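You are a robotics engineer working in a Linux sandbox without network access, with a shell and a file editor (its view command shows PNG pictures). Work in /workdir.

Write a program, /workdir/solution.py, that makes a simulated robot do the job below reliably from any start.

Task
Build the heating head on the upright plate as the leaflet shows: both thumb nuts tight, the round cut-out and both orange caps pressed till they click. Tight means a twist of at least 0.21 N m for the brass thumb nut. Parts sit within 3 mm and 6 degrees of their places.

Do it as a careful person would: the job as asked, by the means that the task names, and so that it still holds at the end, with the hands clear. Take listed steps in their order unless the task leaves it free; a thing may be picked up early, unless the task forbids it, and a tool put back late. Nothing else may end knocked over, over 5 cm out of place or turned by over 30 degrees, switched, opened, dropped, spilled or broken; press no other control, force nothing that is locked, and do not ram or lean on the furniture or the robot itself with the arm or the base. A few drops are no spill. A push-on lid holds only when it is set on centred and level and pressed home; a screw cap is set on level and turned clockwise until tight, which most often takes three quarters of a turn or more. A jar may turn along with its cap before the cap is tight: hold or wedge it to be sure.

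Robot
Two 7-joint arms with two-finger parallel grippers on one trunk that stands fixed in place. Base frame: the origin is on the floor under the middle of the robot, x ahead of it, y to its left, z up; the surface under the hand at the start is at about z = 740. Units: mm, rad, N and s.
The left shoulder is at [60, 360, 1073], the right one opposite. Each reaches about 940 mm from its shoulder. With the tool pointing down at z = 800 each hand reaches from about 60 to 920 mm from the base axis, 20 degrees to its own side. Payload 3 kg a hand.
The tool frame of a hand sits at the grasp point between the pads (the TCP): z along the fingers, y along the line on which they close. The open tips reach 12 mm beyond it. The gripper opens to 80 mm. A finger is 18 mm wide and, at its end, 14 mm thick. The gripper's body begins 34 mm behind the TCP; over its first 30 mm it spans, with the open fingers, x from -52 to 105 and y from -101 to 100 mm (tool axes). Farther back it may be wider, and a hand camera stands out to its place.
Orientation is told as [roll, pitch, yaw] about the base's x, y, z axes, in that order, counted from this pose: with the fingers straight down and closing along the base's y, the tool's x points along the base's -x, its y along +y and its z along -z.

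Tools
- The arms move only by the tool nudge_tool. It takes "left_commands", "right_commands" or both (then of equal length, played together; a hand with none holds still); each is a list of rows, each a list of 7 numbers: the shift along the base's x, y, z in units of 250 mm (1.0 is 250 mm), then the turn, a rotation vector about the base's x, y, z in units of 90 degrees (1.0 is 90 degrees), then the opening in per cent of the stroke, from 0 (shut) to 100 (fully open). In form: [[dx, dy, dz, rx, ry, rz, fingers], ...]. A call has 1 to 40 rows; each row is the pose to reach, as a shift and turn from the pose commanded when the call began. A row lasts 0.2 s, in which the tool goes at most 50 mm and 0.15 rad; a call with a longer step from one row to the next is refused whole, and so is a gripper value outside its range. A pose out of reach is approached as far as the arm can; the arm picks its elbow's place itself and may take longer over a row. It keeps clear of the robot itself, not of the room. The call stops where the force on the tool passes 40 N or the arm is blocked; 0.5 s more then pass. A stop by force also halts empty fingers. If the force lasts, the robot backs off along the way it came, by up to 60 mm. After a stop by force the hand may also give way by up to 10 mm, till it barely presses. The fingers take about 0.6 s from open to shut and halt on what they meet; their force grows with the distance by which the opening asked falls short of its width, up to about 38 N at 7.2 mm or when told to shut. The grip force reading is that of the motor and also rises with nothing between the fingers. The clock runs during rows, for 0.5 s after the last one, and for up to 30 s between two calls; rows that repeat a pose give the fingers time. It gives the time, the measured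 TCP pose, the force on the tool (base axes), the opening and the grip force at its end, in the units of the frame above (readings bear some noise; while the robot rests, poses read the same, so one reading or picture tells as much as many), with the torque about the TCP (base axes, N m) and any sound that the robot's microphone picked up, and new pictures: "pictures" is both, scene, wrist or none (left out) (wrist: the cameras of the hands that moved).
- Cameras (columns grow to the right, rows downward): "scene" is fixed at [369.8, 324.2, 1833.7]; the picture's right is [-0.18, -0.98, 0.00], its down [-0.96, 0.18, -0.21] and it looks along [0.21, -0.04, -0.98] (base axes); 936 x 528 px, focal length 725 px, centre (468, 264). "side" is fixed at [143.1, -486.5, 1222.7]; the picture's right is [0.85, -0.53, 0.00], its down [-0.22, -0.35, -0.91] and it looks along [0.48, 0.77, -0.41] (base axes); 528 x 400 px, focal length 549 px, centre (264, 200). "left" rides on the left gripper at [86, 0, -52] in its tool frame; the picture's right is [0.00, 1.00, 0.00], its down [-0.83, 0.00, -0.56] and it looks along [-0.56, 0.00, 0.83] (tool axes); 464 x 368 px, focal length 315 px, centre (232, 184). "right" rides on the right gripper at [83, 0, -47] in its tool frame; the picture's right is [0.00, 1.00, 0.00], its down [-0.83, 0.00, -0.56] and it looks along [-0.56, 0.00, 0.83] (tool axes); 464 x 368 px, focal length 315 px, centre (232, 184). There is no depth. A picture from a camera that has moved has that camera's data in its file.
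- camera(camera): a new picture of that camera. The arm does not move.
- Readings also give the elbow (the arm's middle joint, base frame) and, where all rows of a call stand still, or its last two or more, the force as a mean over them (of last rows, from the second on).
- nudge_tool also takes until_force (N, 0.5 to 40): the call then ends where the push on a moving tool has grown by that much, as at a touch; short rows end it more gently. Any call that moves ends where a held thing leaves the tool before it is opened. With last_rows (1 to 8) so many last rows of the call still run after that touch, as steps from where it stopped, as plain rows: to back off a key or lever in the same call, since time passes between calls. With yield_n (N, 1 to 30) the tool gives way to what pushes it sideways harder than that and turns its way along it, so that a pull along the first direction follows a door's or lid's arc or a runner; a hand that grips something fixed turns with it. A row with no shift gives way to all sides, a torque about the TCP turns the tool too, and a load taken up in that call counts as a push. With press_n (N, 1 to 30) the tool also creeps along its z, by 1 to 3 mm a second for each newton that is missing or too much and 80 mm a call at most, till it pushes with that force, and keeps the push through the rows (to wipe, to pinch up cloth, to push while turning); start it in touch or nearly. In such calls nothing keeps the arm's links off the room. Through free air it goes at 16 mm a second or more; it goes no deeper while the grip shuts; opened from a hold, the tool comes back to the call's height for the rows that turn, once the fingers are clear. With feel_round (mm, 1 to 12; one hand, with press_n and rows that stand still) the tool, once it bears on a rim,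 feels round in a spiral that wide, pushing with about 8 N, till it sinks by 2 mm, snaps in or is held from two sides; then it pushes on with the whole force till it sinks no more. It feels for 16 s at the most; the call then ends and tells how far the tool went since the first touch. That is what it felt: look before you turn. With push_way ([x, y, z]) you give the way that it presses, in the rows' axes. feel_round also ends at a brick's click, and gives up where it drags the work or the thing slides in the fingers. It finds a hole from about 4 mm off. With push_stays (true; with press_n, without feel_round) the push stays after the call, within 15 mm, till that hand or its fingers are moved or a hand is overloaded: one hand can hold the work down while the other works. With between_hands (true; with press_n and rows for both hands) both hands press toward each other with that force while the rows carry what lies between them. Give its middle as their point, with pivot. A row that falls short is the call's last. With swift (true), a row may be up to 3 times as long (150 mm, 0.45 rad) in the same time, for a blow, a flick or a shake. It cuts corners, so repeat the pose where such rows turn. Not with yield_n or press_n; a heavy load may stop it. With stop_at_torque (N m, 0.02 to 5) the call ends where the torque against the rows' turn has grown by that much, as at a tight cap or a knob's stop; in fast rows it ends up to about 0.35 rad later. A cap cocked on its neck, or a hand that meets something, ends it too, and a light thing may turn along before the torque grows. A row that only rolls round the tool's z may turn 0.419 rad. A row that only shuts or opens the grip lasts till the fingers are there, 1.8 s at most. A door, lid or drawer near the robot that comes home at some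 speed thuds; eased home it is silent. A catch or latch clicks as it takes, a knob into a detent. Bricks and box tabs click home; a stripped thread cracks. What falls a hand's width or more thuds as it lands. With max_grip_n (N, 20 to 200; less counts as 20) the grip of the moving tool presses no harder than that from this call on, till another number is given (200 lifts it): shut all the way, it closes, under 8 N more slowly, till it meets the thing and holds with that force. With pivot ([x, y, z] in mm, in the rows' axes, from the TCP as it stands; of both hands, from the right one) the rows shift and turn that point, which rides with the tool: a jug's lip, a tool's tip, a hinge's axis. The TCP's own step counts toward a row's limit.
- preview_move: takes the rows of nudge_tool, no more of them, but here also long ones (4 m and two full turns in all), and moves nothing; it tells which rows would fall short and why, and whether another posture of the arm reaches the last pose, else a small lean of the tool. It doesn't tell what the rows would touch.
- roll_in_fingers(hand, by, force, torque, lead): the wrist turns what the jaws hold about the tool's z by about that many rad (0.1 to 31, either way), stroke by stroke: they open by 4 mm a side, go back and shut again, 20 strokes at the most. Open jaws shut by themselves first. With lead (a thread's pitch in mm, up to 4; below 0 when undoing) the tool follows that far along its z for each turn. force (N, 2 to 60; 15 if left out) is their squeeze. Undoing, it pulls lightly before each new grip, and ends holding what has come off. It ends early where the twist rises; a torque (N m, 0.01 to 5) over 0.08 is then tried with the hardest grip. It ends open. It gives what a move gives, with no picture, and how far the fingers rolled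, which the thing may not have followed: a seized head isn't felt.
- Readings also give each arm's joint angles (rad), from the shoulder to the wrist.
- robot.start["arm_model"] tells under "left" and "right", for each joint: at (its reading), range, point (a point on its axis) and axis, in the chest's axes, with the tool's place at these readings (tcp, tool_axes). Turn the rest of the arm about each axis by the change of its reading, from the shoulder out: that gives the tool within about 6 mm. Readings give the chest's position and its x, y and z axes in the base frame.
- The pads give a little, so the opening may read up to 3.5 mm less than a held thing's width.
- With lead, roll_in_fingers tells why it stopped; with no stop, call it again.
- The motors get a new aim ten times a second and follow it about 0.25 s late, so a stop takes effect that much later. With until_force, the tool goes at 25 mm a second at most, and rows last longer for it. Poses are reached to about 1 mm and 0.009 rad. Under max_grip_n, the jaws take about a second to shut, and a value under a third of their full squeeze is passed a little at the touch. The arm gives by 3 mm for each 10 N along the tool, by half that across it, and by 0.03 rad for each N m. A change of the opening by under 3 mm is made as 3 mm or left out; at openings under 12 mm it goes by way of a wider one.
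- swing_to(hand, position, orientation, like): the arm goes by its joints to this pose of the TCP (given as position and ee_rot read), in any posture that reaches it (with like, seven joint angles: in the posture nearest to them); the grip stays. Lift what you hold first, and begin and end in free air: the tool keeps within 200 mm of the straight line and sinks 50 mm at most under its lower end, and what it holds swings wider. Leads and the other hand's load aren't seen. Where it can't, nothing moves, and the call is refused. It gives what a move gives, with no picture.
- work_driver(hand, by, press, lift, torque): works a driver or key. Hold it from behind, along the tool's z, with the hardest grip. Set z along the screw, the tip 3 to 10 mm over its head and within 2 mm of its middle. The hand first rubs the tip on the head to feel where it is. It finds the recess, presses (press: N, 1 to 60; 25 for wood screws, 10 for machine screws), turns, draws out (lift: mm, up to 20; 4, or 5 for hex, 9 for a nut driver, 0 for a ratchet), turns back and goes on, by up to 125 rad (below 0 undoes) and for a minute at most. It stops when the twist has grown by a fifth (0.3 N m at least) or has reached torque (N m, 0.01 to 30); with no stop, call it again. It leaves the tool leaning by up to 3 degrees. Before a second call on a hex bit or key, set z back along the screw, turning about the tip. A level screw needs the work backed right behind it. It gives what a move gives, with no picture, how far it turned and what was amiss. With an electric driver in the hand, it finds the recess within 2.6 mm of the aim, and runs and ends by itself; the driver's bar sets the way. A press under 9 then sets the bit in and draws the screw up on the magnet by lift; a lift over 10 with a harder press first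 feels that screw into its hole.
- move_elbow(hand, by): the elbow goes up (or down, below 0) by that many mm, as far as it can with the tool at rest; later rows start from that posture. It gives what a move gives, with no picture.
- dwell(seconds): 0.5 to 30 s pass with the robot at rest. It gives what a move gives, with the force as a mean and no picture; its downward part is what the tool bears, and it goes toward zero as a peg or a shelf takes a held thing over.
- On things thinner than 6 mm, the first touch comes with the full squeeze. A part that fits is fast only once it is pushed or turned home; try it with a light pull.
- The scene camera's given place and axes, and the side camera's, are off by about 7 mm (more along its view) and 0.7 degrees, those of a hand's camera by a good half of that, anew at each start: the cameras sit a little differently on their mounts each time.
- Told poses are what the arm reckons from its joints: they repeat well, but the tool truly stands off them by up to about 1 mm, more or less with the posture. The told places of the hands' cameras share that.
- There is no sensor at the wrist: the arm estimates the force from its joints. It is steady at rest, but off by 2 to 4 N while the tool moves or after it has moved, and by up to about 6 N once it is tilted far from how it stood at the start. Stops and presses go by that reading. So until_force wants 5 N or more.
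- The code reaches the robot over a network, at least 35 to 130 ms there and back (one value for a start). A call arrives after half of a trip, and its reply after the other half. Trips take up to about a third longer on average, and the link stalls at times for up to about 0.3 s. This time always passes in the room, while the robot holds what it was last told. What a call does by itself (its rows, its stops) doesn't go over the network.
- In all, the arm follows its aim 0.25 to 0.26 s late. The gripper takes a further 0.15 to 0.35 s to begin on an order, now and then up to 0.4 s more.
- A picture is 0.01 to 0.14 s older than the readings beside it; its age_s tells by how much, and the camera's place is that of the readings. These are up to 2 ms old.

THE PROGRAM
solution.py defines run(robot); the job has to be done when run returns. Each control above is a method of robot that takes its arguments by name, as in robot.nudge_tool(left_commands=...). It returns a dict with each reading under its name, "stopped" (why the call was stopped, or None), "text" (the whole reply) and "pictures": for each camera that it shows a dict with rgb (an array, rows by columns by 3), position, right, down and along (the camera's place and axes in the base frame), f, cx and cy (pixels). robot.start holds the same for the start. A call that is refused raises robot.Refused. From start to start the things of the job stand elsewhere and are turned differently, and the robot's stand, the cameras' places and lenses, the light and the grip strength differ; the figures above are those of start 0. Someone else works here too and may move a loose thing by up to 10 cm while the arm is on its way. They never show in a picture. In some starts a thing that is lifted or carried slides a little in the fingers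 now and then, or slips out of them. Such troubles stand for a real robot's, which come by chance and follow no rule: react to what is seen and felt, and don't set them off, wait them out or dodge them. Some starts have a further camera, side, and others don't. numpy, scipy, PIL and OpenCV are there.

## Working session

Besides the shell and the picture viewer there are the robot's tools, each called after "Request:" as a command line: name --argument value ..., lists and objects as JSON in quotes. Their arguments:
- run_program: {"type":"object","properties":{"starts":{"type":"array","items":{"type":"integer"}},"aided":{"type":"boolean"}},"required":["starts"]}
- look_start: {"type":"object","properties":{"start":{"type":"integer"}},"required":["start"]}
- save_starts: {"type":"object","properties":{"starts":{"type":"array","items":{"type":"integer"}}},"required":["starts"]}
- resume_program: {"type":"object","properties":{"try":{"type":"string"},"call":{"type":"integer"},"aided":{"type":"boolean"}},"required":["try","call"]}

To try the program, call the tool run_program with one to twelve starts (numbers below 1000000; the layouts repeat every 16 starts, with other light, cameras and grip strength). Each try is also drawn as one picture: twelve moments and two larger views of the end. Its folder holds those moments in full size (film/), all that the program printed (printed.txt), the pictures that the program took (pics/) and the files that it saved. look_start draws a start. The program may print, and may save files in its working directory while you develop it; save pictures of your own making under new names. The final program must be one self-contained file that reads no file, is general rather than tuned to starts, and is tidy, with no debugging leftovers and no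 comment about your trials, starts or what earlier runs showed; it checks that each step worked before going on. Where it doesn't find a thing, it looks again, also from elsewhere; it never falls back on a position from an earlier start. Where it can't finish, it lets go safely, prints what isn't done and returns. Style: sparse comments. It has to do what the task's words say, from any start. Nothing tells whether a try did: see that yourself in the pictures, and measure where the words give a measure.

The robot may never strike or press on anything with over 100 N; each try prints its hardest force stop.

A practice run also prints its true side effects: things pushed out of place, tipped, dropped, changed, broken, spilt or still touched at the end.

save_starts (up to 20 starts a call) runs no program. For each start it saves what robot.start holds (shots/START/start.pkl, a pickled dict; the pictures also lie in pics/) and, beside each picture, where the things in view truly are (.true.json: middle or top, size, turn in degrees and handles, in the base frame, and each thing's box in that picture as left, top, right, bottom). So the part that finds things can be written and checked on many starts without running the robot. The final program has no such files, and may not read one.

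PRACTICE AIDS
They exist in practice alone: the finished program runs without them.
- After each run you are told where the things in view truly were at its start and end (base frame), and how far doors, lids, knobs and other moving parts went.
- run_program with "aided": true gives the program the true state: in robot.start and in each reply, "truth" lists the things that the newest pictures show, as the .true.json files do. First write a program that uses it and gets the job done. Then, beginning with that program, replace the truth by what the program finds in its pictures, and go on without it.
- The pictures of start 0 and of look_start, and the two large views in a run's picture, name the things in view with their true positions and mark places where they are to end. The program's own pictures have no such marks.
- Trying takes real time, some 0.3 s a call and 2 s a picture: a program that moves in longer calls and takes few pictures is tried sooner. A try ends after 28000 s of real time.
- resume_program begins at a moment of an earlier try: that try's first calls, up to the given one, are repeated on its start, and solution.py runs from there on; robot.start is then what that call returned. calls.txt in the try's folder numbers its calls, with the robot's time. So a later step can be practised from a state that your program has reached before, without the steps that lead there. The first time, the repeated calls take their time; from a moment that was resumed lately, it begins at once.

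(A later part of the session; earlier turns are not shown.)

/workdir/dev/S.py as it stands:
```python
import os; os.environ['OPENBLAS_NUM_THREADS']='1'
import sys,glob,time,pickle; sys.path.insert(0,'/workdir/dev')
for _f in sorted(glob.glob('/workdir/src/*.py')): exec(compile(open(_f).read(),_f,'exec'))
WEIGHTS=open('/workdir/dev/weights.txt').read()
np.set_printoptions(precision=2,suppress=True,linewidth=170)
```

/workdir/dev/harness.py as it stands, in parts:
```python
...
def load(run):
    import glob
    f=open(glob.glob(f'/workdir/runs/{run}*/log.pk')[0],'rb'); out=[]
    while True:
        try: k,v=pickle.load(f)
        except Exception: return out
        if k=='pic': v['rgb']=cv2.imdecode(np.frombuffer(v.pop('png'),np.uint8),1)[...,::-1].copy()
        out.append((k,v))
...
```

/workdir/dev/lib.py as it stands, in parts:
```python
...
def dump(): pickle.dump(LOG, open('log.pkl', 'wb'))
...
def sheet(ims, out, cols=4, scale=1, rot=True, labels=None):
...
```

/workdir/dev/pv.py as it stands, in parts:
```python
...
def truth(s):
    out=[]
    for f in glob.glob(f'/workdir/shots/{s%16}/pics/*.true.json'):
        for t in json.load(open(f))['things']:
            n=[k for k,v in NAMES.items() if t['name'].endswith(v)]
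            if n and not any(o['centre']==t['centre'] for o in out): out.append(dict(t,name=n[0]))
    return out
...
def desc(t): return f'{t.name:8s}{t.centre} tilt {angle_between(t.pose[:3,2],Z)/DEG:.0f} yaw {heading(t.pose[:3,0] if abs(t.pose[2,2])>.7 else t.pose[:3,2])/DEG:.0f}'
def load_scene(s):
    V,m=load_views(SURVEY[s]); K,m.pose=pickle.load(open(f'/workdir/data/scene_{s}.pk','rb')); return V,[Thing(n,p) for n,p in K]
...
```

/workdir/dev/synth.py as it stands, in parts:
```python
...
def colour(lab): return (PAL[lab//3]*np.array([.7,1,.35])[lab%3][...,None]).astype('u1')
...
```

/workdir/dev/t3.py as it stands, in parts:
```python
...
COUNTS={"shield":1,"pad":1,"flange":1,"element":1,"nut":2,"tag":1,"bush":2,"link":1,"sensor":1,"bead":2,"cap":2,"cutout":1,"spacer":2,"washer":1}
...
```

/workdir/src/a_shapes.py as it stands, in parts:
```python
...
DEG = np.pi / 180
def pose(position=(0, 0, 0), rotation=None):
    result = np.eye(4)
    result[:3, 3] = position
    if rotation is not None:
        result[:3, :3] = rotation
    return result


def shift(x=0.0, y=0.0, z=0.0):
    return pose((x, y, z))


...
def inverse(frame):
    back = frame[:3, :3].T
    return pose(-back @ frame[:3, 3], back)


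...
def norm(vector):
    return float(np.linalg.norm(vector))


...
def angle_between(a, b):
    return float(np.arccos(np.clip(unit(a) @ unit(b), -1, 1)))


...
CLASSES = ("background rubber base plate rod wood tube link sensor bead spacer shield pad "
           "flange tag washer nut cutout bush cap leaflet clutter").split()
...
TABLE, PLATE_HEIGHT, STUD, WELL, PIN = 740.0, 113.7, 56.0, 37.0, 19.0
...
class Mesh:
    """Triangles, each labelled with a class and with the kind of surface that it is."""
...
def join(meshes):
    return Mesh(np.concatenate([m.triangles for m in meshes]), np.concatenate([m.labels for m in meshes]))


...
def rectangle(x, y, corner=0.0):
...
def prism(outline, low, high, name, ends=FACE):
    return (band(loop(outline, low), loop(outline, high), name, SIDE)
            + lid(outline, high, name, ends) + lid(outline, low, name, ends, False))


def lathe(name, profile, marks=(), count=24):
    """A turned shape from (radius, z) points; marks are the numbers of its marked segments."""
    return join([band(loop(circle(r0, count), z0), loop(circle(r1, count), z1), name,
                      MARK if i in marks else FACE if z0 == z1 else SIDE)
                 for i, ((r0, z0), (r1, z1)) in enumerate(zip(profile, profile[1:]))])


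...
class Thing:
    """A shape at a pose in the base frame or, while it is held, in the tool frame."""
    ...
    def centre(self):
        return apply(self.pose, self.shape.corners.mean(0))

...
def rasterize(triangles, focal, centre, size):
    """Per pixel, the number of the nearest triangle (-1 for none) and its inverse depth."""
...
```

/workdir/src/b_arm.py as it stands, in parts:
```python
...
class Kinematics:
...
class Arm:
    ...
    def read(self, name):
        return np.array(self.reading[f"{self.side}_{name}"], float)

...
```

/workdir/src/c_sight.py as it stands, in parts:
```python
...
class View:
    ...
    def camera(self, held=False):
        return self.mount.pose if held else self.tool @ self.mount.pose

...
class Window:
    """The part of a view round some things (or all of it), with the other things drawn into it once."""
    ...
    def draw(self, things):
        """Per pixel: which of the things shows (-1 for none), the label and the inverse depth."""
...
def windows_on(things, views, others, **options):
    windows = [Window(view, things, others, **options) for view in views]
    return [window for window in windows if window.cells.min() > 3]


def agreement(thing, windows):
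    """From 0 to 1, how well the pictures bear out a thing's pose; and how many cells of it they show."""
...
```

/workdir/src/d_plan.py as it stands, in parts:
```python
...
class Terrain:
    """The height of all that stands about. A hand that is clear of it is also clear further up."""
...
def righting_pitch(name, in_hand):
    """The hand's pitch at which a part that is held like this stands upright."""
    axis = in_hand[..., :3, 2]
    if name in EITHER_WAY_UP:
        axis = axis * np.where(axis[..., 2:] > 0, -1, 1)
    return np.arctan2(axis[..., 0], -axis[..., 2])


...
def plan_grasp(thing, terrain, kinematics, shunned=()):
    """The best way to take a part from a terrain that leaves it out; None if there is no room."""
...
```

View /workdir/v/a.png

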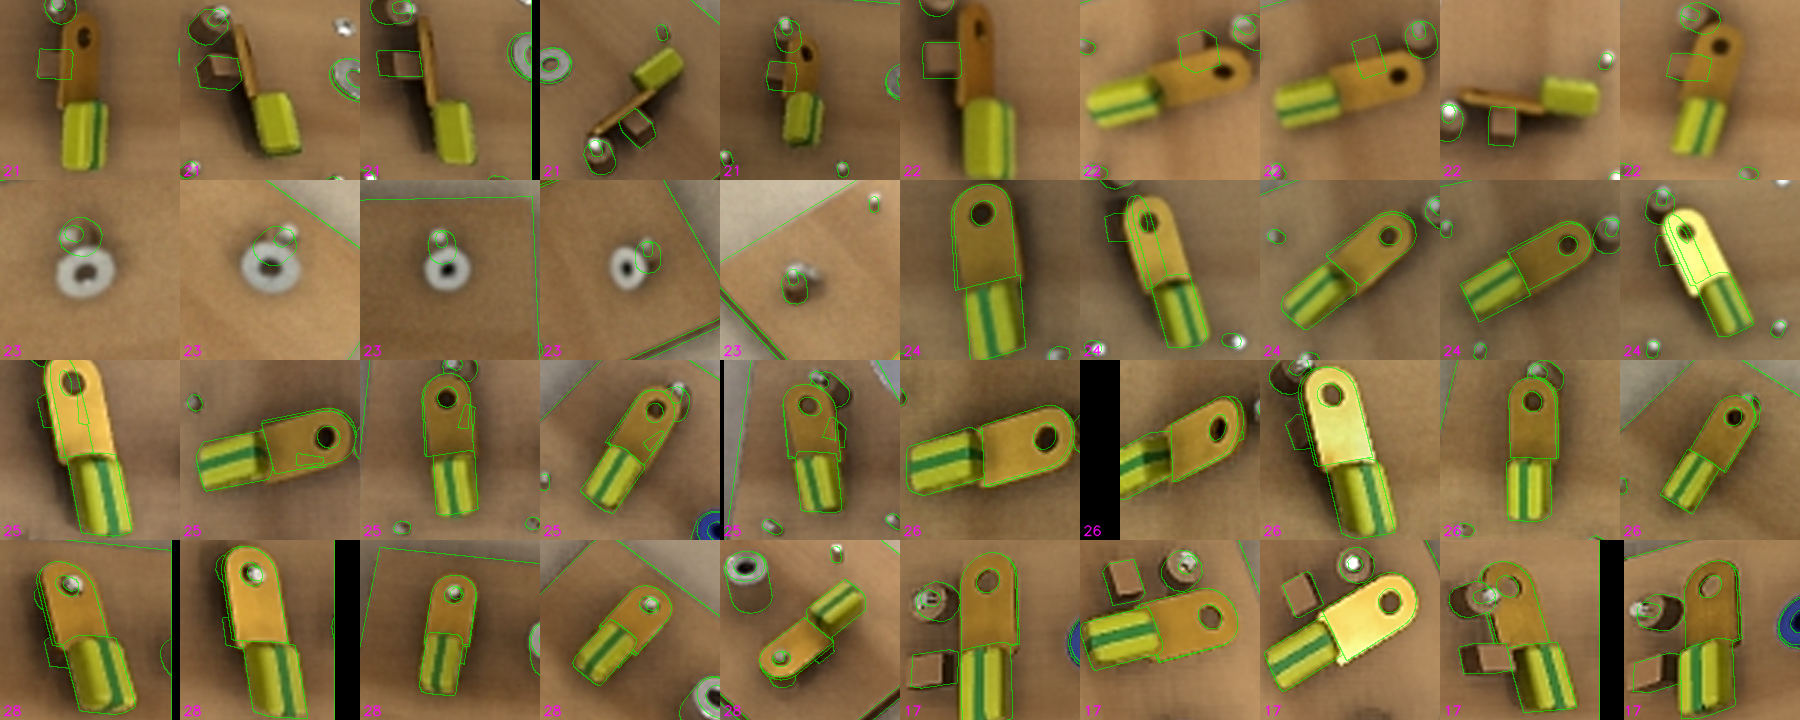

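```bash
cd /workdir/dev && cat > reallab.py <<'E'
"""labels for real pictures from fitted scenes"""
from pv import *
import synth
IGN=66
C=CLASSES.index
BALL=lathe('bead',[(np.sin(a),-np.cos(a)) for a in np.linspace(0,np.pi,7)],count=12)
def ball(c,r): return Thing('x',shift(*c),False,Mesh(BALL.triangles*r,IGN))
def labels(v,K,unknown=(),odd=()):
    """K: things; unknown: shapes to ignore; odd: classes that may show anywhere unlabelled"""
    w=Window(v,(),(),detail=1); w.scale=4; w.backdrop=(-1,0,0.)
    o,l,near=w.draw([*K,v.fingers]); l=np.where(near>0,l,0).astype('u1')
    P=cv2.resize(v.classes,None,fx=4,fy=4,interpolation=cv2.INTER_LINEAR); best=P.argmax(-1); fg=P[...,0]<128
    u,r=np.meshgrid((np.arange(l.shape[1])+.5)/4-.5,(np.arange(l.shape[0])+.5)/4-.5); cam=v.camera()
    ray=np.dstack([(u-v.centre[0])/v.focal,(r-v.centre[1])/v.focal,np.ones_like(u)])@cam[:3,:3].T
    G=cam[:3,3]+ray*((TABLE-cam[2,3])/np.minimum(ray[...,2],-1e-3))[...,None]
    D=lambda m,k:cv2.dilate(m.astype('u1'),cv2.getStructuringElement(cv2.MORPH_ELLIPSE,(2*k+1,2*k+1)))>0
    free=near==0; other=free&(G[...,1]<-60)&~D(l>2,6); onT=(G[...,0]>290)&(G[...,0]<1000)&(G[...,1]>-750)
    out=l.copy(); keep=np.isin(best,[C('wood'),C('leaflet'),C('base')])
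    out[other&fg&onT]=np.where(keep,best*3,C('clutter')*3)[other&fg&onT]
    out[other&D(other&fg&onT&(best==C('wood')),2)&(best!=0)&keep]=IGN
    out[other&~onT&fg]=IGN
    out[other&(np.abs(P[...,0]-128.)<70)]=IGN
    out[free&D(l//3==C('leaflet'),4)]=IGN
    lf=[t for t in K if t.name=='leaflet']; U=list(unknown)+[Thing('x',t.pose,False,Mesh(prism(rectangle(165,175)+(160,0),0,3,'bead').triangles,IGN)+Mesh(prism(rectangle(90,175)+(220,0),0,230,'bead').triangles,IGN)) for t in lf]
    if U:
        _,_,n2=w.draw(U); out[(n2>near)&((l//3!=C('leaflet'))|(n2>near*1.3))&(~free|~other|fg)]=IGN
        _,_,n3=w.draw(list(unknown)); out[n3>near]=IGN
    for n in odd: out[D((P[...,C(n)]>60)&(l//3!=C(n))&~D(l//3==C(n),8),12)]=IGN
    return out
def paint(l): return np.where((l==IGN)[...,None],np.array([0,90,90],'u1'),synth.colour(np.where(l==IGN,0,l)))
def white(v): return (v.rgb*v.mount.gains).clip(0,255).astype('u1')
RARE=np.array([0,.02,.03,.03,1,.02,.5,1,1,1,1.3,.15,.1,.1,1,2,.6,1.3,1,1,.01,.12,0])
def crops(im,lab,r,n):
    cl=np.minimum(lab[::8,::8]//3,22); cnt=np.bincount(cl.ravel(),minlength=23); p=(RARE/np.sqrt(cnt+4))[cl].ravel()+1e-5; out=[]
    for i in r.choice(len(p),n,p=p/p.sum()):
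        y,x=(np.array(divmod(i,cl.shape[1]))*4+r.normal(0,16,2)-72).astype(int).clip(0,(368-144,464-144))
        out.append((cv2.imencode('.jpg',im[y:y+144,x:x+144],[cv2.IMWRITE_JPEG_QUALITY,98,cv2.IMWRITE_JPEG_SAMPLING_FACTOR,cv2.IMWRITE_JPEG_SAMPLING_FACTOR_444])[1].tobytes(),cv2.imencode('.png',lab[2*y:2*y+288,2*x:2*x+288])[1].tobytes()))
    return out
from t3 import COUNTS
def survey(s):
    V,K=load_scene(s); U=[]; tr=truth(s)
    for t in list(K):
        if t.name in FIXTURES: continue
        m=[x for x in tr if x['name']==t.name and norm(t.centre-x['centre'])<6]
        if m and t.name in('tag','washer') and abs(angle_between(t.pose[:3,2],Z)/DEG-m[0]['tilt'])>7: K.remove(t)
        if not m and agreement(t,windows_on([t],V[:20],K,detail=1))[0]<.3: K.remove(t); print('drop',s,desc(t))
    for x in tr:
        if not any(t.name==x['name'] and norm(t.centre-x['centre'])<6 for t in K): U.append(ball(x['centre'],28 if x['name']=='tag' else 11 if x['name']=='washer' else 80)); print('ignore',s,x['name'])
    odd=[n for n in('nut','cutout','cap') if sum(t.name==n for t in K)<COUNTS[n]]
    return V,K,U,odd
if __name__=='__main__':
    if sys.argv[1]=='show':
        V,K,U,odd=survey(int(sys.argv[2])); ims=[]
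        for i in eval(sys.argv[3]): ims+=[white(V[i]),paint(labels(V[i],K,U,odd))[::2,::2]]
        sheet(ims,'../v/a.png',cols=4)
    else:
        r=np.random.default_rng(1); A=[]
        for s in range(16,32):
            V,K,U,odd=survey(s)
            for v in V: A+=crops(white(v),labels(v,K,U,odd),r,14 if v in V[:21] else 3)
        A=[A[i] for i in r.permutation(len(A))]
        for i in range(0,len(A),1000): pickle.dump(A[i:i+1000],open(f'/workdir/data/real_s{i//1000}.pkl','wb'))
        print(len(A))
E
python3 reallab.py show 18 "[0,2,4,7,10,13,16,19]"
```

```text
(no output)
```

View /workdir/v/a.png

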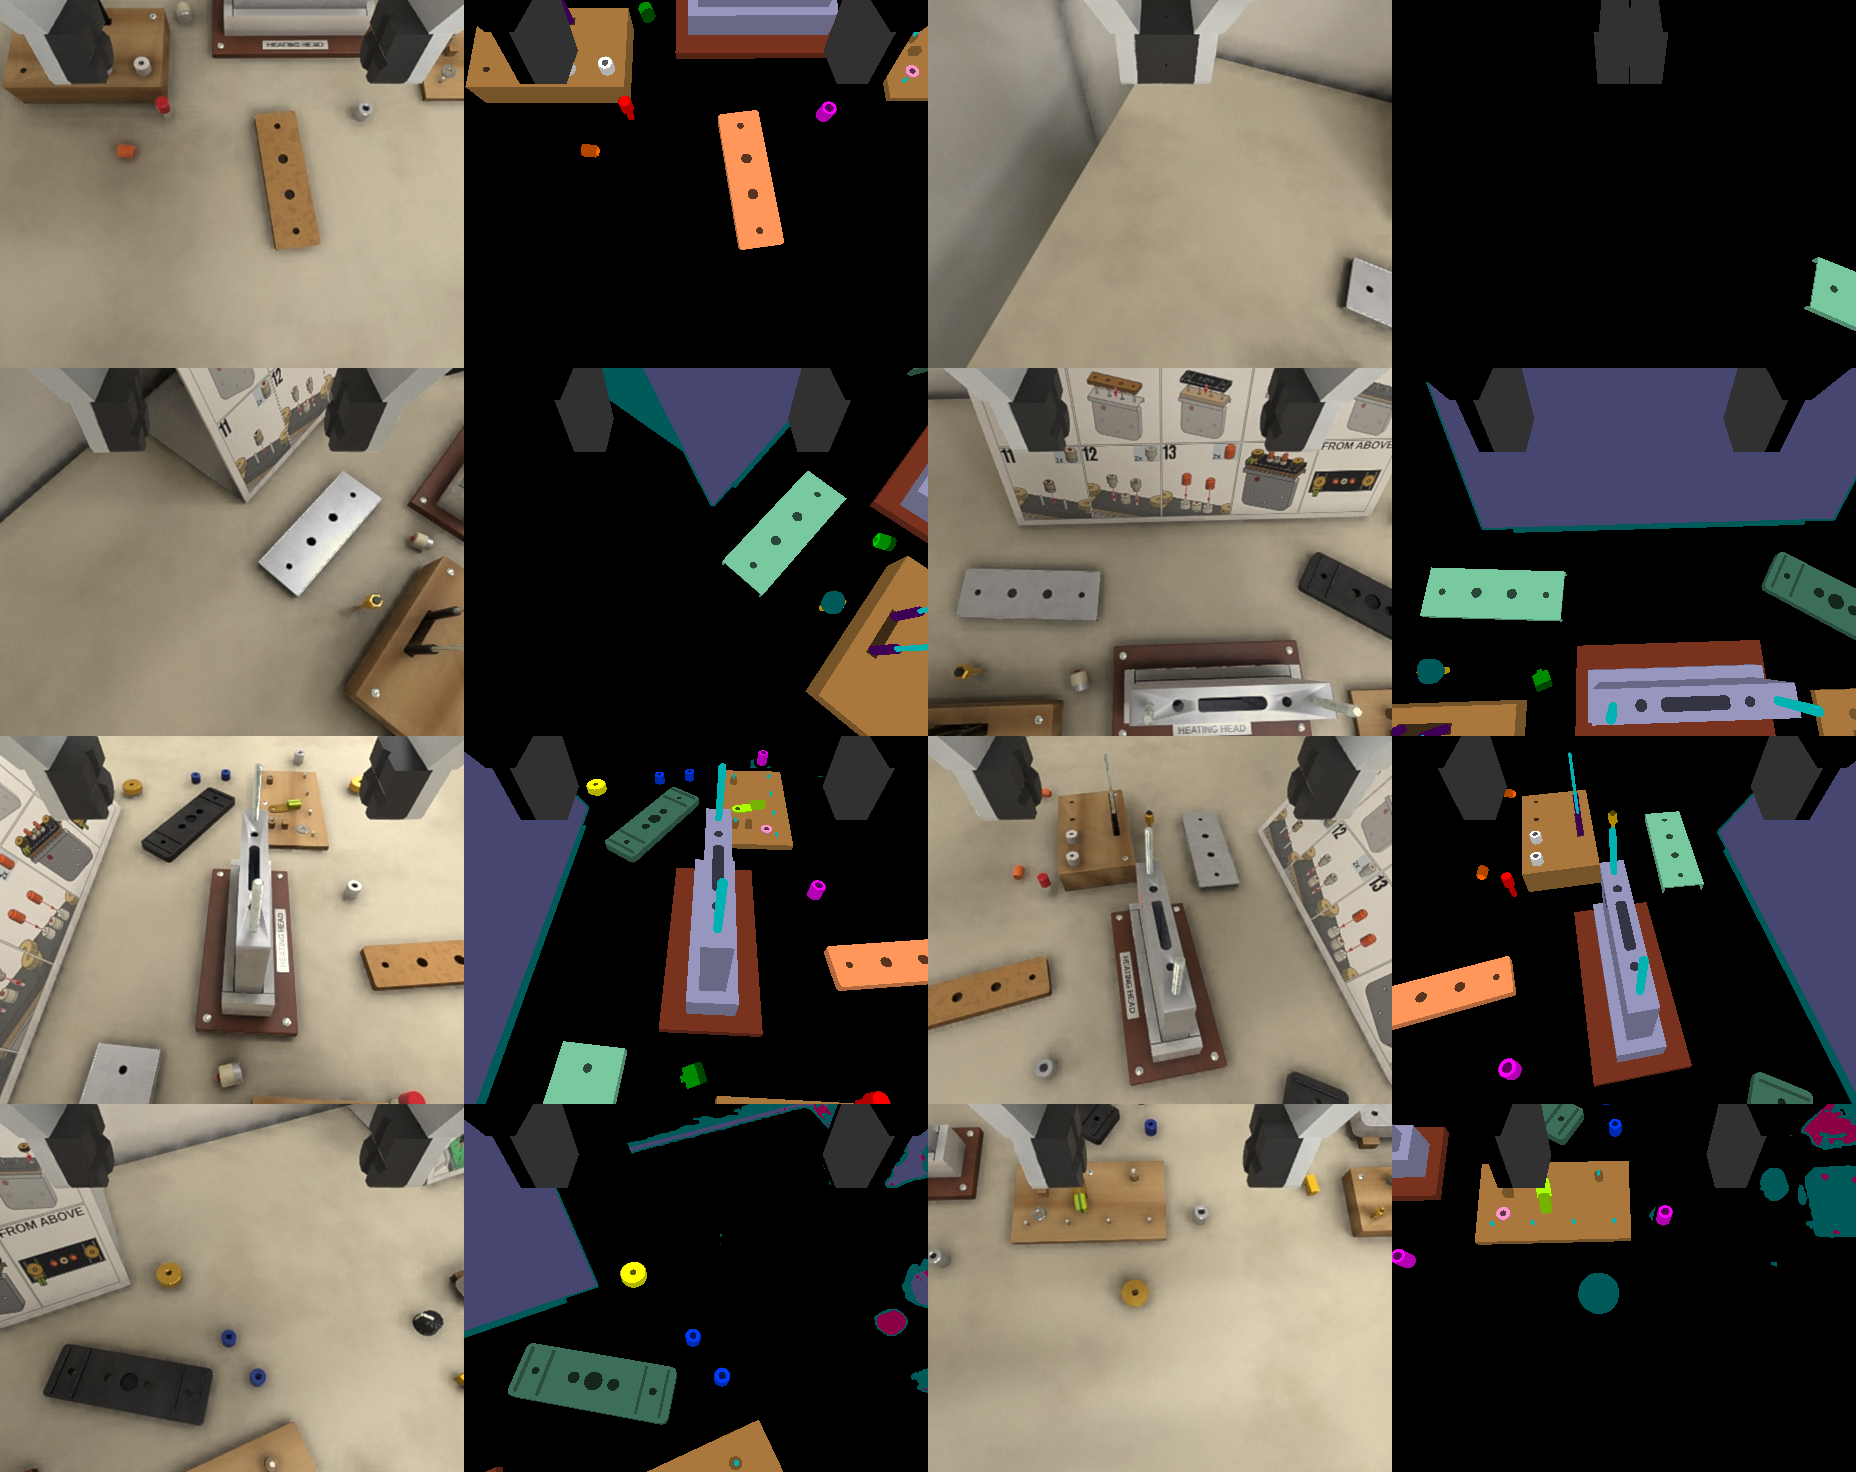

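```bash
cd /workdir/dev && python3 - <<'E'
s=open('reallab.py').read()
s=s.replace("    out[other&D(other&fg&onT&(best==C('wood')),2)&(best!=0)&keep]=IGN\n","    wood=other&(best==C('wood')); out[other&D(wood,3)&D(~wood,3)]=IGN; out[other&(best==C('leaflet'))]=IGN\n")
s=s.replace("(l//3!=C(n))&~D(l//3==C(n),8)","~D(l>5,3)")
open('reallab.py','w').write(s)
E
time python3 reallab.py gen; cat n2.log
```

```text
ignore 21 tag
ignore 22 tag
ignore 23 washer
ignore 24 tag
ignore 25 tag
4896
0.00 step 1 loss 0.0901 0.0627
0.04 step 1263 loss 0.1620 0.0801
real	0m48.501s
user	0m43.299s
sys	0m4.826s
```

```bash
cd /workdir/dev && pkill -f net.py; sleep 1; nohup python3 net.py "out='n2.pkl',minutes=50,lr=0.002,batch=12,start='n1.pkl',seed=5,realp=.2" > n2.log 2>&1 &
cd /workdir
grep -n "survey\|SURVEY" -r runs/011_start17/*.py runs/011_start17/printed.txt 2>/dev/null | head; ls runs/011_start17; W=150 dev/lg 011_start17 0 70 | head -60
```

```text
calls.log
calls.txt
film
film.png
log.pk
pics
printed.txt
solution.py
1 t=3 r 13r d=(-186.3 -451.1 -9.8) g=80.0  -> (329.5 -419.8 1099.2) F(-0.7 0.6 1.0) w=80.1 gf=0 
2 5r d=(-15.6 -84.2 -46.7) g=80.0  -> (402.2 333.5 1001.1) F(1.1 0.5 -0.1) w=80.1 gf=0 
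4 11r d=(34.6 342.1 -10.4) g=22.6  -> (436.3 675.7 990.9) F(0.7 0.3 -0.6) w=22.1 gf=0 
6 8r d=(220.9 4.6 17.5) g=25.2  -> (657.3 680.5 1007.9) F(1.3 1.1 1.2) w=25.2 gf=0 
8 17r d=(-8.9 30.8 5.0) g=80.0  -> (648.3 711.2 1013.2) F(1.2 -0.6 1.1) w=80.1 gf=0 
10 8r d=(97.9 -174.1 -15.5) g=80.0  -> (746.3 536.6 998.0) F(1.9 -0.2 0.2) w=80.1 gf=0 
12 10r d=(-107.7 -35.3 -14.0) g=80.0  -> (638.8 502.1 983.5) F(0.2 0.3 -0.6) w=80.1 gf=0 
14 8r d=(-41.2 -197.9 17.0) g=80.0  -> (597.7 303.8 1000.3) F(2.3 1.0 -0.6) w=80.1 gf=0 
16 5r d=(102.8 39.5 -20.9) g=63.6  -> (700.5 343.6 979.6) F(0.4 0.2 0.3) w=64.0 gf=0 
18 16r d=(26.1 -8.0 11.2) g=80.0  -> (726.4 335.5 991.1) F(0.1 -0.1 -0.2) w=80.1 gf=0 
20 7r d=(-33.1 -69.0 -15.6) g=38.0  -> (693.5 266.6 975.2) F(0.8 0.6 1.3) w=38.5 gf=0 
22 9r d=(-91.9 46.4 9.7) g=80.0  -> (601.5 312.8 984.9) F(1.9 0.9 1.0) w=79.6 gf=0 
24 7r d=(-145.4 112.7 29.0) g=80.0  -> (455.8 425.1 1014.1) F(0.9 0.0 1.2) w=79.6 gf=0 
26 15r d=(13.2 -270.9 -21.1) g=80.0  -> (468.6 154.4 993.2) F(-0.7 -0.8 0.6) w=79.6 gf=0 
28 7r d=(128.1 46.7 3.7) g=80.0  -> (597.4 201.6 995.8) F(0.8 -0.2 0.2) w=79.6 gf=0 
30 6r d=(139.1 6.8 3.1) g=80.0  -> (736.4 208.2 999.4) F(0.1 1.6 1.2) w=79.6 gf=0 
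32 12r d=(-31.9 -154.8 -9.4) g=35.4  -> (704.5 53.1 990.4) F(2.0 0.0 0.0) w=35.6 gf=0 
34 5r d=(-45.0 -98.0 29.1) g=80.0  -> (659.6 -45.2 1019.1) F(-0.2 -0.3 0.5) w=80.1 gf=0 
36 14r d=(-84.7 59.9 -9.7) g=55.3  -> (575.0 15.3 1009.5) F(2.4 1.8 0.7) w=55.1 gf=0 
38 11r d=(-9.4 64.8 3.9) g=80.0  -> (565.7 80.3 1013.8) F(0.6 -0.2 0.2) w=80.1 gf=0 
40 7r d=(-139.9 -86.0 -5.9) g=80.0  -> (425.4 -5.8 1007.6) F(1.5 0.1 -0.7) w=80.1 gf=0 
42 3r d=(24.5 -24.0 -47.6) g=80.0  -> (450.2 -29.8 959.8) F(1.6 0.1 1.2) w=80.1 gf=0 
43 11r d=(-30.0 430.0 40.0) g=80.0  -> (420.1 400.3 999.8) F(2.0 -0.2 -0.3) w=80.1 gf=0 
44 2r d=(0.0 0.0 0.0) g=80.0  -> (420.1 400.3 999.9) F(1.8 -0.1 -0.2) w=80.1 gf=0 
45 2r d=(0.0 0.0 0.0) g=80.0  -> (420.1 400.2 999.9) F(1.8 -0.1 -0.1) w=80.1 gf=0 
47 2r d=(0.0 0.0 0.0) g=60.0  -> (420.1 400.2 999.9) F(1.8 -0.1 0.0) w=60.1 gf=0 
48 2r d=(0.0 0.0 0.0) g=60.0  -> (420.1 400.2 999.9) F(1.9 -0.1 -0.2) w=60.1 gf=0 
50 2r d=(0.0 0.0 0.0) g=40.0  -> (420.1 400.2 999.9) F(1.9 -0.2 -0.1) w=40.0 gf=0 
51 2r d=(0.0 0.0 0.0) g=40.0  -> (420.1 400.2 999.9) F(1.8 0.0 -0.1) w=40.0 gf=0 
53 2r d=(0.0 0.0 0.0) g=20.0  -> (420.1 400.2 999.9) F(1.8 -0.1 0.0) w=20.0 gf=0 
54 2r d=(0.0 0.0 0.0) g=20.0  -> (420.1 400.2 999.9) F(1.9 -0.1 -0.1) w=20.0 gf=0 
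56 2r d=(0.0 0.0 0.0) g=8.0  -> (420.1 400.2 999.9) F(1.9 -0.2 0.0) w=8.1 gf=0 
57 2r d=(0.0 0.0 0.0) g=8.0  -> (420.1 400.2 999.9) F(1.9 0.0 -0.1) w=8.1 gf=0 
```

```bash
cd /workdir/dev && cat > topmap.py <<'E'
from pv import *
def topmap(K,x0=280,x1=900,y0=-200,y1=920,s=.8):
    m=join([t.mesh for t in K]); P=m.triangles; d=1e4/(P[...,2:]-600)
    uv=np.dstack([(P[...,1]-y0)*s,(P[...,0]-x0)*s]); i,n=rasterize(np.dstack([uv*d,d]),1,(0,0),(int((y1-y0)*s),int((x1-x0)*s)))
    l=np.where(i>=0,m.labels[i],0); import synth; return synth.colour(l)
if __name__=='__main__':
    ims=[]
    for s in eval(sys.argv[1]):
        K,_=pickle.load(open(f'/workdir/data/scene_{s}.pk','rb')); ims.append(np.pad(topmap([Thing(n,p) for n,p in K],s=.55),((2,2),(2,2),(0,0)),constant_values=80))
    sheet(ims,'../v/a.png',cols=3,labels=list(eval(sys.argv[1])))
E
python3 topmap.py "range(16,32)"
```

```text
(no output)
```

View /workdir/v/a.png

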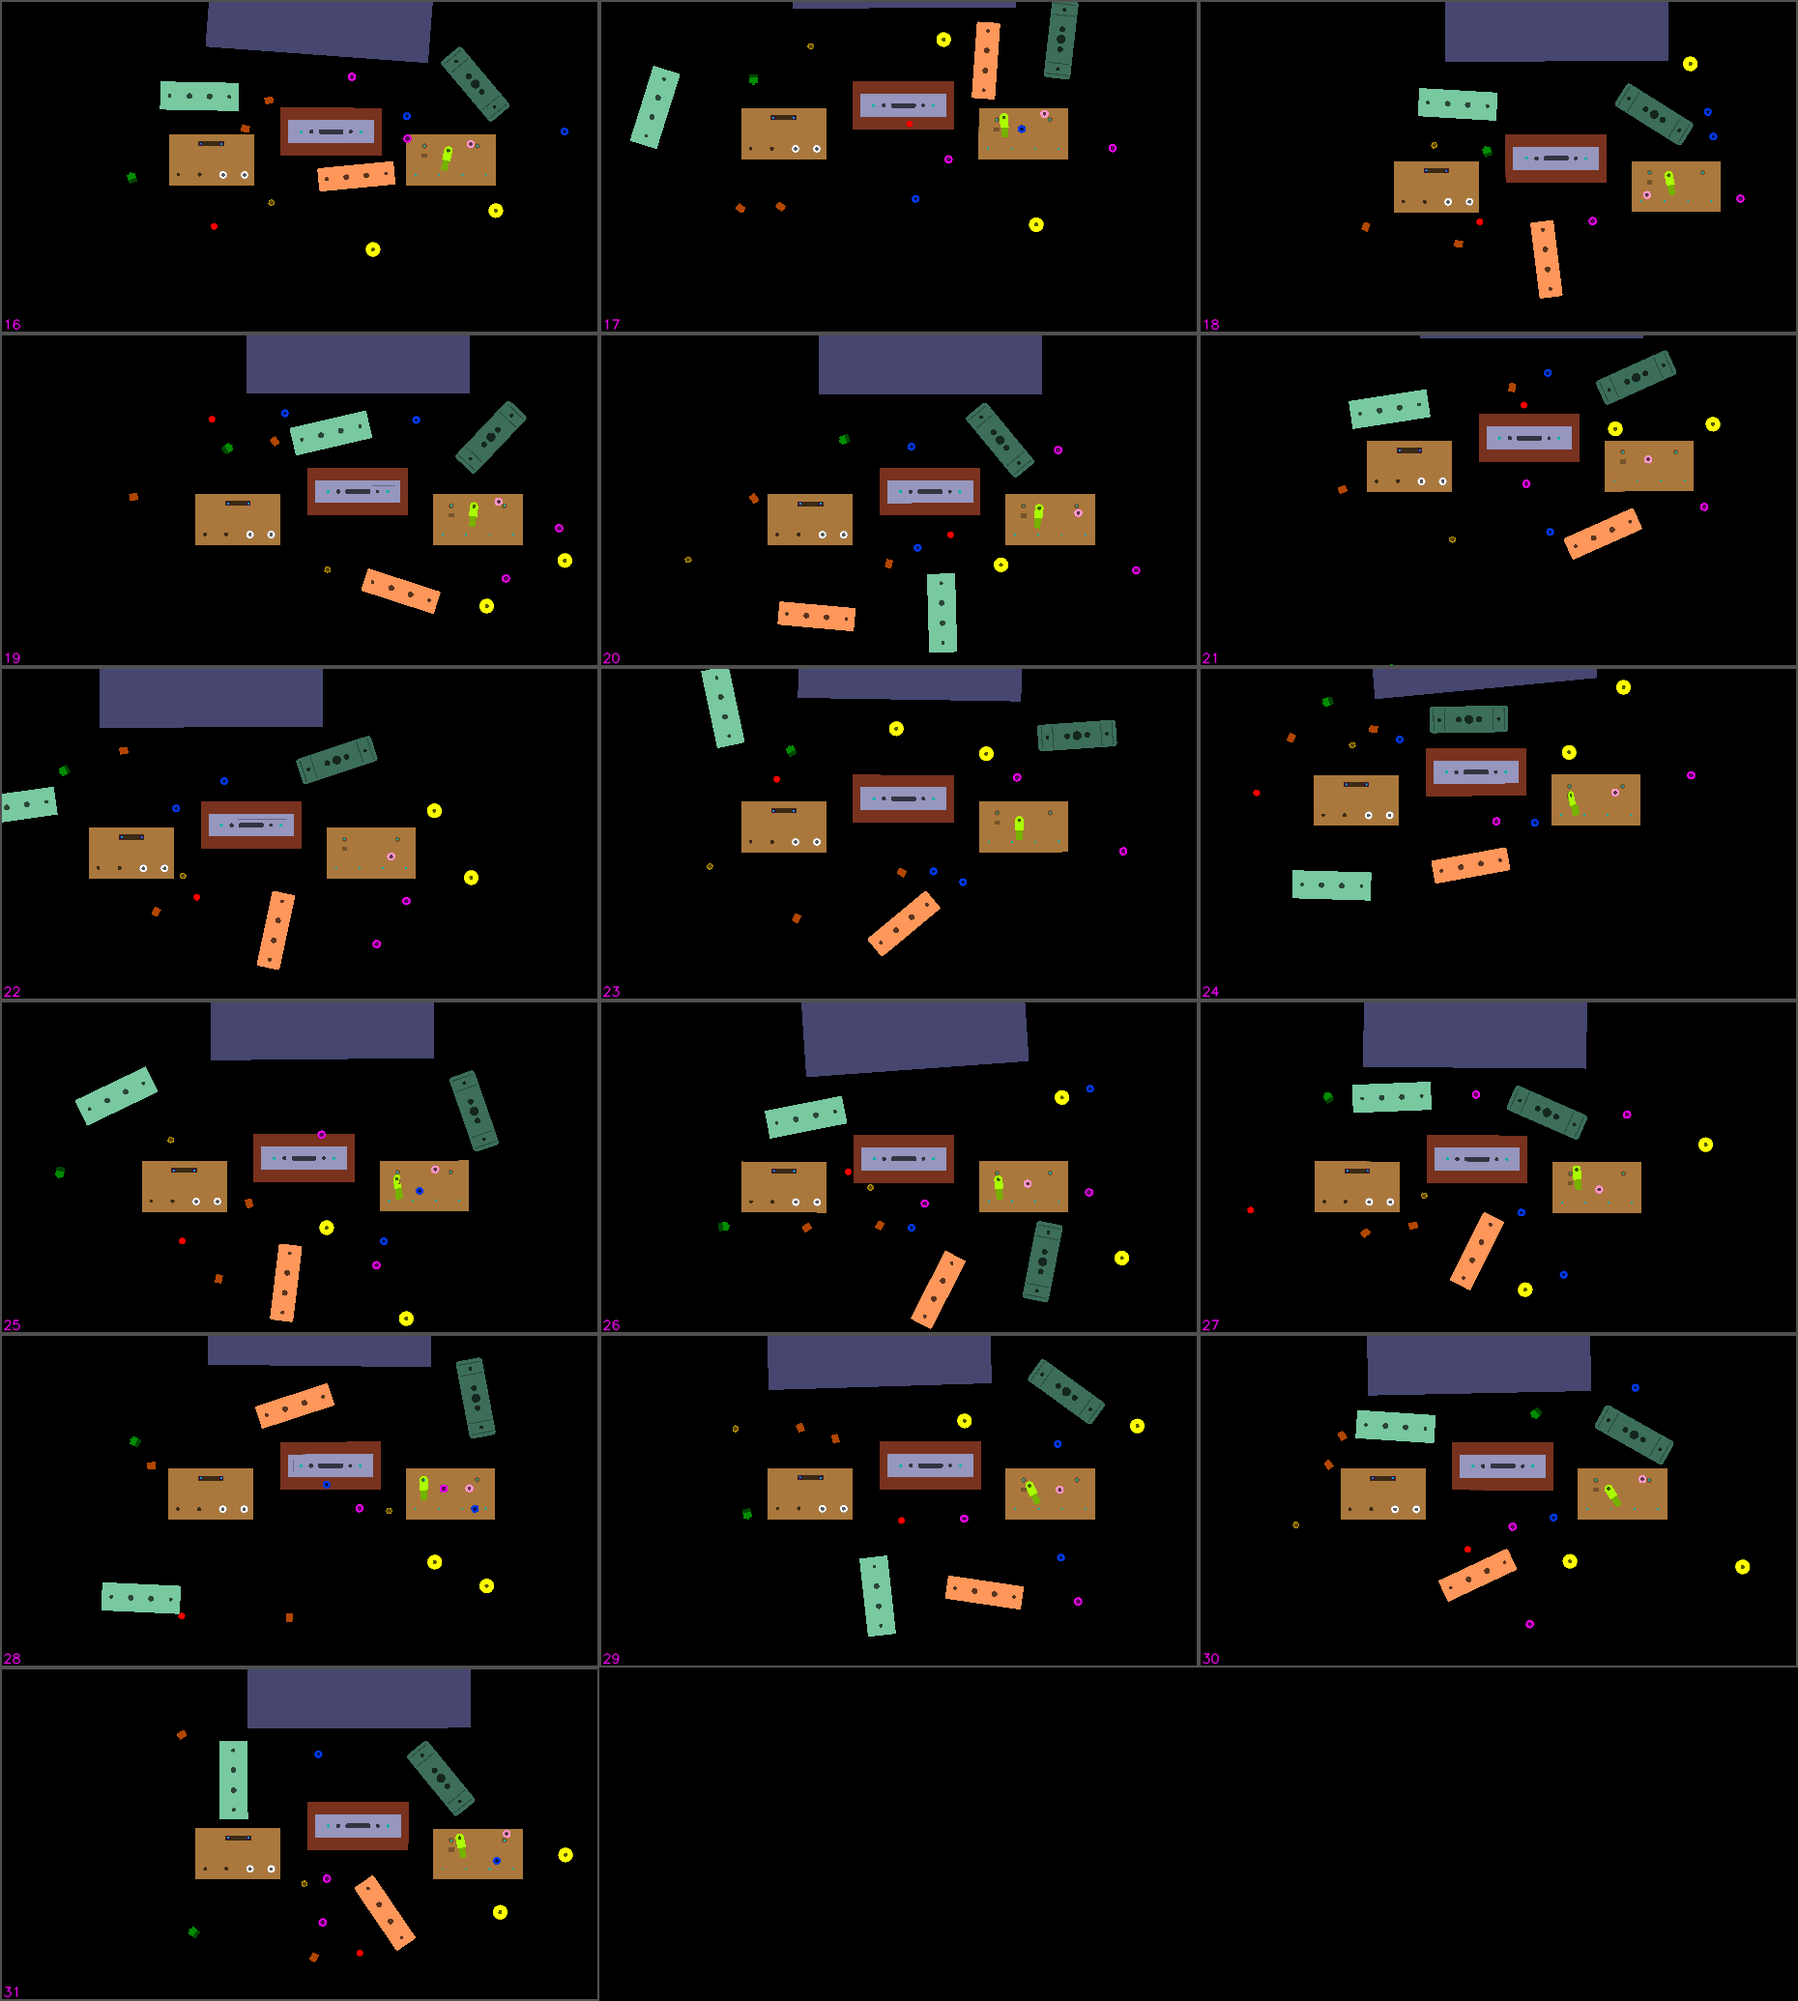

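```bash
cd /workdir/dev && cat > t7.py <<'E'
from pv import *
st=pickle.load(open('/workdir/shots/0/start.pkl','rb'))
KN=Kinematics(st['arm_model']['left'],pose(st['chest position'],np.transpose(st['chest axes'])))
ORDER=[('element',0,-61),('link',37,-22),('sensor',-37,-30),('bead',19,3),('bead',-19,3),('spacer',56,0),('spacer',-56,0),('shield',0,8),('pad',0,20),('flange',0,30),('tag',56,40),('washer',-56,40),
 ('nut',56,42),('nut',-56,42),('cutout',0,36),('bush',19,32),('bush',-19,32),('cap',19,52),('cap',-19,52)]
def ypr(T): return np.round(Rotation.from_matrix(T[:3,:3]@DOWN[:3,:3]).as_euler('ZXY',degrees=True)[[0,2,1]]).astype(int)
def scene(s):
    K,_=pickle.load(open(f'/workdir/data/scene_{s}.pk','rb')); return [Thing(n,p) for n,p in K]
if __name__=='__main__':
  for s in eval(sys.argv[1]):
    K=scene(s); P=[t for t in K if t.name=='stand'][0].pose@shift(z=PLATE_HEIGHT); done=[]; out=[]; t0=time.process_time()
    for n,y,z in ORDER:
        c=[t for t in K if t.name==n and t not in done]
        if not c: continue
        t=c[0]; g=plan_grasp(t,Terrain([o for o in K if o is not t]),KN)
        if not g: out.append(f'{n}:NONE{np.round(t.centre).astype(int)}')
        else:
            H=inverse(g.tool)@t.pose; p=righting_pitch(n,H)/DEG
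            if g.cost>(9 if n in('cap','cutout') else 2.2): out.append(f'{n}:{g.cost:.1f}{ypr(g.tool)}rp{p:.0f}')
        t.pose=P@shift(0,y,z); done.append(t)
    print(s,f'{time.process_time()-t0:.0f}s',' '.join(out),flush=True)
E
python3 t7.py "range(16,32)"; tail -2 n2.log
```

```text
16 7s spacer:NONE[758 261 749] pad:10.8[-93  40   0]rp40 cap:14.5[104  10  -7]rp97 cap:NONE[661 461 747]
17 4s link:5.8[-160   50    0]rp50 flange:2.3[ -7 -10   0]rp-10 tag:5.8[-169  -10    0]rp-10 cutout:10.9[  2 -10   0]rp80 cap:9.4[-126  -30    0]rp62 cap:9.9[-127   40    0]rp-49
18 4s shield:3.4[ 87 -10   0]rp-10 cutout:9.5[-159  -30    0]rp60 cap:9.7[-96  50   0]rp-38 cap:11.9[-24  30   0]rp-59
19 5s shield:7.1[103  20   0]rp20 cutout:9.8[-57  50   0]rp-48 cap:9.4[-85  50   0]rp-39 cap:12.2[ 37 -10  -7]rp80
20 4s flange:2.3[40 10  0]rp10 cap:10.1[-22 -30   0]rp60 cap:14.9[ 45   0 -14]rp85
21 4s flange:2.6[-66   0   0]rp0 cap:11.6[112 -10   7]rp81 cap:14.4[171 -10   0]rp83
22 4s flange:4.2[-80  10   0]rp10 cutout:9.4[-64 -20   7]rp71 cap:NONE[745 690 747]
23 4s cutout:12.2[-154  -20    0]rp78 cap:11.5[-118  -10    7]rp80
24 6s flange:NONE[804 414 746] tag:NONE[647 217 758] nut:4.7[-170   40    0]rp40 cutout:19.6[-66   0  14]rp100 cap:NONE[786 594 747]
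25 4s spacer:3.9[180 -30   0]rp-30 pad:2.4[173 -10   0]rp-10 tag:NONE[553 173 759] cutout:9.7[-13 -30   0]rp71 cap:10.5[-10  40   0]rp-50 cap:12.1[ 13 -10   7]rp76
26 4s pad:2.5[153 -10   0]rp-10 tag:3.5[-178   30    0]rp6 cutout:13.3[ 98 -10   0]rp90 cap:9.4[-57 -30   0]rp61 cap:14.6[148   0 -14]rp90
27 5s shield:7.8[-88 -30   0]rp-30 tag:NONE[570 210 753] cutout:13.3[-151  -10    0]rp88 cap:13.1[130   0   7]rp89 cap:12.7[-73  30   0]rp-58
28 5s bead:11.6[-170   50    0]rp50 pad:7.5[108  40   0]rp40 cutout:10.5[-117  -20    0]rp76 cap:11.2[ -5 -20  -7]rp69
29 4s flange:2.8[-126   10    0]rp10 nut:2.8[20  0  7]rp0 cutout:9.2[ 11 -30  -7]rp64 cap:11.4[-163  -10    0]rp82 cap:12.7[-158    0    0]rp90
30 4s shield:10.0[-86 -20   0]rp-20 tag:2.5[-149   10    0]rp10 cutout:NONE[753 289 746] cap:11.4[-152  -10    0]rp82 cap:9.2[-144  -20    0]rp70
31 4s flange:2.3[ 39 -10   0]rp-10 tag:2.8[-169  -10    0]rp-10 cap:13.7[-54  20   0]rp-72
0.00 step 1 loss 0.0641 0.0393
```

```bash
cd /workdir && cat runs/019*/solution.py | head -60; echo ------; cat runs/025*/solution.py; echo -----; W=170 dev/lg 025 606 624; python3 - <<'E'
import pickle
st=pickle.load(open('/workdir/shots/0/start.pkl','rb')); print(st['arm_model']['left']['range'])
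E
tail -2 dev/n2.log
```

```text
import sys; sys.path.insert(0,'/workdir/dev')
from mech2 import *
def run(robot):
    R,A,B=setup(robot,'bead1 bead2 spacer1 spacer2 shield pad flange tag washer nut1 nut2'.split())
    A.opening=33; c=np.array([655.3,244.2])
    A.move(tool_pose((*c,918.8),yawof(A.aim)),step=10)
    for i in range(4):
        y=yawof(A.aim); A.grip(33); T=tool_pose((*c,918.8),y); A.play([T]+[tool_pose((*c,918.8),a) for a in np.linspace(y,85*DEG,13)[1:]]); A.grip(0,max_grip_n=200); t=[tq()]
        for j in range(13): s=stroke(c,-.35,dz=-.06,step=.35); t.append(tq())
        print(t,A.force,s,sounds())
        if sum(x>.2 for x in t)>=3: break
    A.grip(33); up(40); snap()
    H=pick('cutout'); print('H',righting_pitch('cutout',H)/DEG,A.width); set_down('cutout',H,(470,420),0)
    go(tool_pose((480,420,830),0),terrain()); snap('stood')
------
import sys; sys.path.insert(0,'/workdir/dev')
from mech2 import *
def extra(): return [l for l in A.reading['text'].split('\n') if not l.startswith(('left','right','chest','t:','stops'))]
def run(robot):
    global A
    R,A,B=setup(robot,'bead1 bead2 spacer1 spacer2 shield pad flange tag washer nut1 nut2 cutout bush1 bush2'.split())
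    W['cap1']=lying('cap',456,415,180,6.5,16)
    H=pick('cap1'); p=righting_pitch('cap',H); print('H',p/DEG,A.width); set_down('cap1',H,(470,420),0 if p>0 else 180)
    A.opening=26; T=tool_pose((470,420,754.5),0); go(shift(z=30)@T,terrain()); snap('stood'); A.move(T,step=5); A.grip(0); H=inverse(A.pose)@shift(470,420,740); up(25); snap('lifted')
    T=tool_pose((0,0,0),90*DEG); T[:3,3]=np.array([655.6,318.6,853.7+59+3])-apply(T,H[:3,3])
    go(T,terrain('cap1'),load_of('cap1',H)); snap('over')
    for i in range(30):
        s=up(-1.); print(i,round((A.pose@H)[2,3]-853.7,1),A.force,s,extra())
        if A.force[2]>28 or extra(): break
    snap('down'); A.grip(22); up(40); snap()
-----
[[-2.86234, 2.86234], [-1.72788, 1.72788], [-2.86234, 2.86234], [0.10472, 3.03687], [-2.86234, 2.86234], [-0.57596, 3.12414], [-3.64774, 2.07694]]
0.04 step 1275 loss 0.1571 0.0754
0.08 step 2672 loss 0.1679 0.0776
```

```bash
cd /workdir && cat runs/018*/solution.py | head -40; W=170 dev/lg 018 320 375 | head -40; python3 - <<'E'
import sys; sys.path.insert(0,'/workdir/dev')
import harness
for run in ('019','017'):
  print([ (v['n'],round(v['o']['left_wrist_torque'][2],2),round(v['o']['left_width'],1)) for k,v in harness.load(run) if k=='call' and 'left_commands' in v['kw'] and len(v['kw']['left_commands'])<3][:70])
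E
```

```text
import sys; sys.path.insert(0,'/workdir/dev')
from mech2 import *
def run(robot):
    R,A,B=setup(robot,'bead1 bead2 spacer1 spacer2 shield pad flange tag washer nut1'.split())
    A.opening=40
    for k in('cap1','cap2','cutout'):
        c=W[k].pose[:3,3]
        go(tool_pose((c[0]+10,c[1],850),0),terrain()); snap(k)
    H=pick('nut2'); c=np.array([655.3,244.2]); print(H[:3,3])
    T=tool_pose((0,0,0),85*DEG); T[:3,3]=np.array([*c,853.7+48+8])-apply(T,H[:3,3])
    go(T,terrain('nut2'),load_of('nut2',H)); snap('over'); A.move(shift(z=-12)@T,step=2,until_force=5); print('touch',A.position,A.force); snap('touch')
    z=A.position[2]
    for i in range(12):
        s=stroke(c,-4.6,dz=-1.8 if i==0 else -.8,step=.35,stop_at_torque=.2); print(i,A.position,ypr(A.pose),A.force,tq(),A.joints[[2,6]],A.width,s)
        if s and s!='off course': break
        y=yawof(A.aim); A.grip(33); T=tool_pose((*c,918.8),y); A.play([T]+[tool_pose((*c,918.8),a) for a in np.linspace(y,85*DEG,13)[1:]]); A.grip(0,max_grip_n=200)
    y=yawof(A.aim); A.grip(33); T=tool_pose((*c,918.8),y); A.play([T]+[tool_pose((*c,918.8),a) for a in np.linspace(y,85*DEG,13)[1:]]); snap('open'); A.grip(0,max_grip_n=200); print('base',tq())
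    for i in range(16):
        s=stroke(c,-.1,step=.05); print('step',round(yawof(A.pose),3),A.force,tq(),s,sounds())
    A.grip(33); print(tq()); up(40); snap()
[(2, 0.01, 33.1), (4, 0.04, 26.1), (5, 0.01, 26.1), (6, 0.0, 26.1), (7, 0.05, 26.1), (8, -0.17, 26.1), (9, -0.14, 26.1), (10, -0.09, 26.1), (11, -0.08, 26.1), (12, -0.07, 26.1), (13, 0.04, 26.1), (14, 0.03, 26.1), (15, 0.01, 26.1), (16, -0.04, 26.1), (17, -0.18, 26.1), (18, -0.13, 33.1), (20, 0.03, 26.5), (21, -0.06, 26.5), (22, -0.01, 26.5), (23, 0.01, 26.5), (24, 0.05, 26.5), (25, -0.07, 26.5), (26, -0.02, 26.5), (27, -0.07, 26.5), (28, -0.05, 26.5), (29, -0.06, 26.5), (30, -0.11, 26.5), (31, -0.08, 26.5), (32, -0.07, 26.5), (33, -0.12, 26.5), (34, -0.08, 33.5), (36, -0.04, 26.9), (37, -0.05, 26.9), (38, -0.13, 26.9), (39, 0.12, 26.9), (40, 0.02, 26.9), (41, 0.06, 26.5), (42, 0.17, 26.1), (43, 0.34, 26.5), (44, 0.14, 26.1), (45, 0.05, 26.9), (46, 0.35, 26.5), (47, 0.06, 26.1), (48, 0.11, 26.9), (49, 0.42, 26.5), (50, 0.09, 32.8), (51, -0.01, 32.8), (57, -0.25, 25.7), (58, -0.25, 14.4), (65, -0.25, 24.6), (69, -0.01, 24.6)]
[(2, 0.18, 26.5), (3, 0.2, 26.5), (5, 0.19, 26.5), (6, 0.23, 26.5), (8, 0.34, 26.5), (9, 0.21, 26.9), (11, 0.1, 26.9), (12, 0.14, 26.5), (14, 0.07, 26.5), (15, 0.01, 26.5), (17, 0.15, 26.1), (18, 0.24, 26.1), (20, 0.26, 26.1), (21, 0.25, 26.1), (23, 0.36, 26.5), (24, 0.25, 26.5), (26, 0.16, 26.5), (27, 0.06, 26.9), (29, 0.02, 26.9), (30, -0.05, 26.5), (32, -0.04, 26.5), (33, 0.07, 26.1), (35, 0.24, 26.1), (36, 0.3, 26.1), (38, -0.11, 33.1), (39, 0.05, 33.1)]
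```

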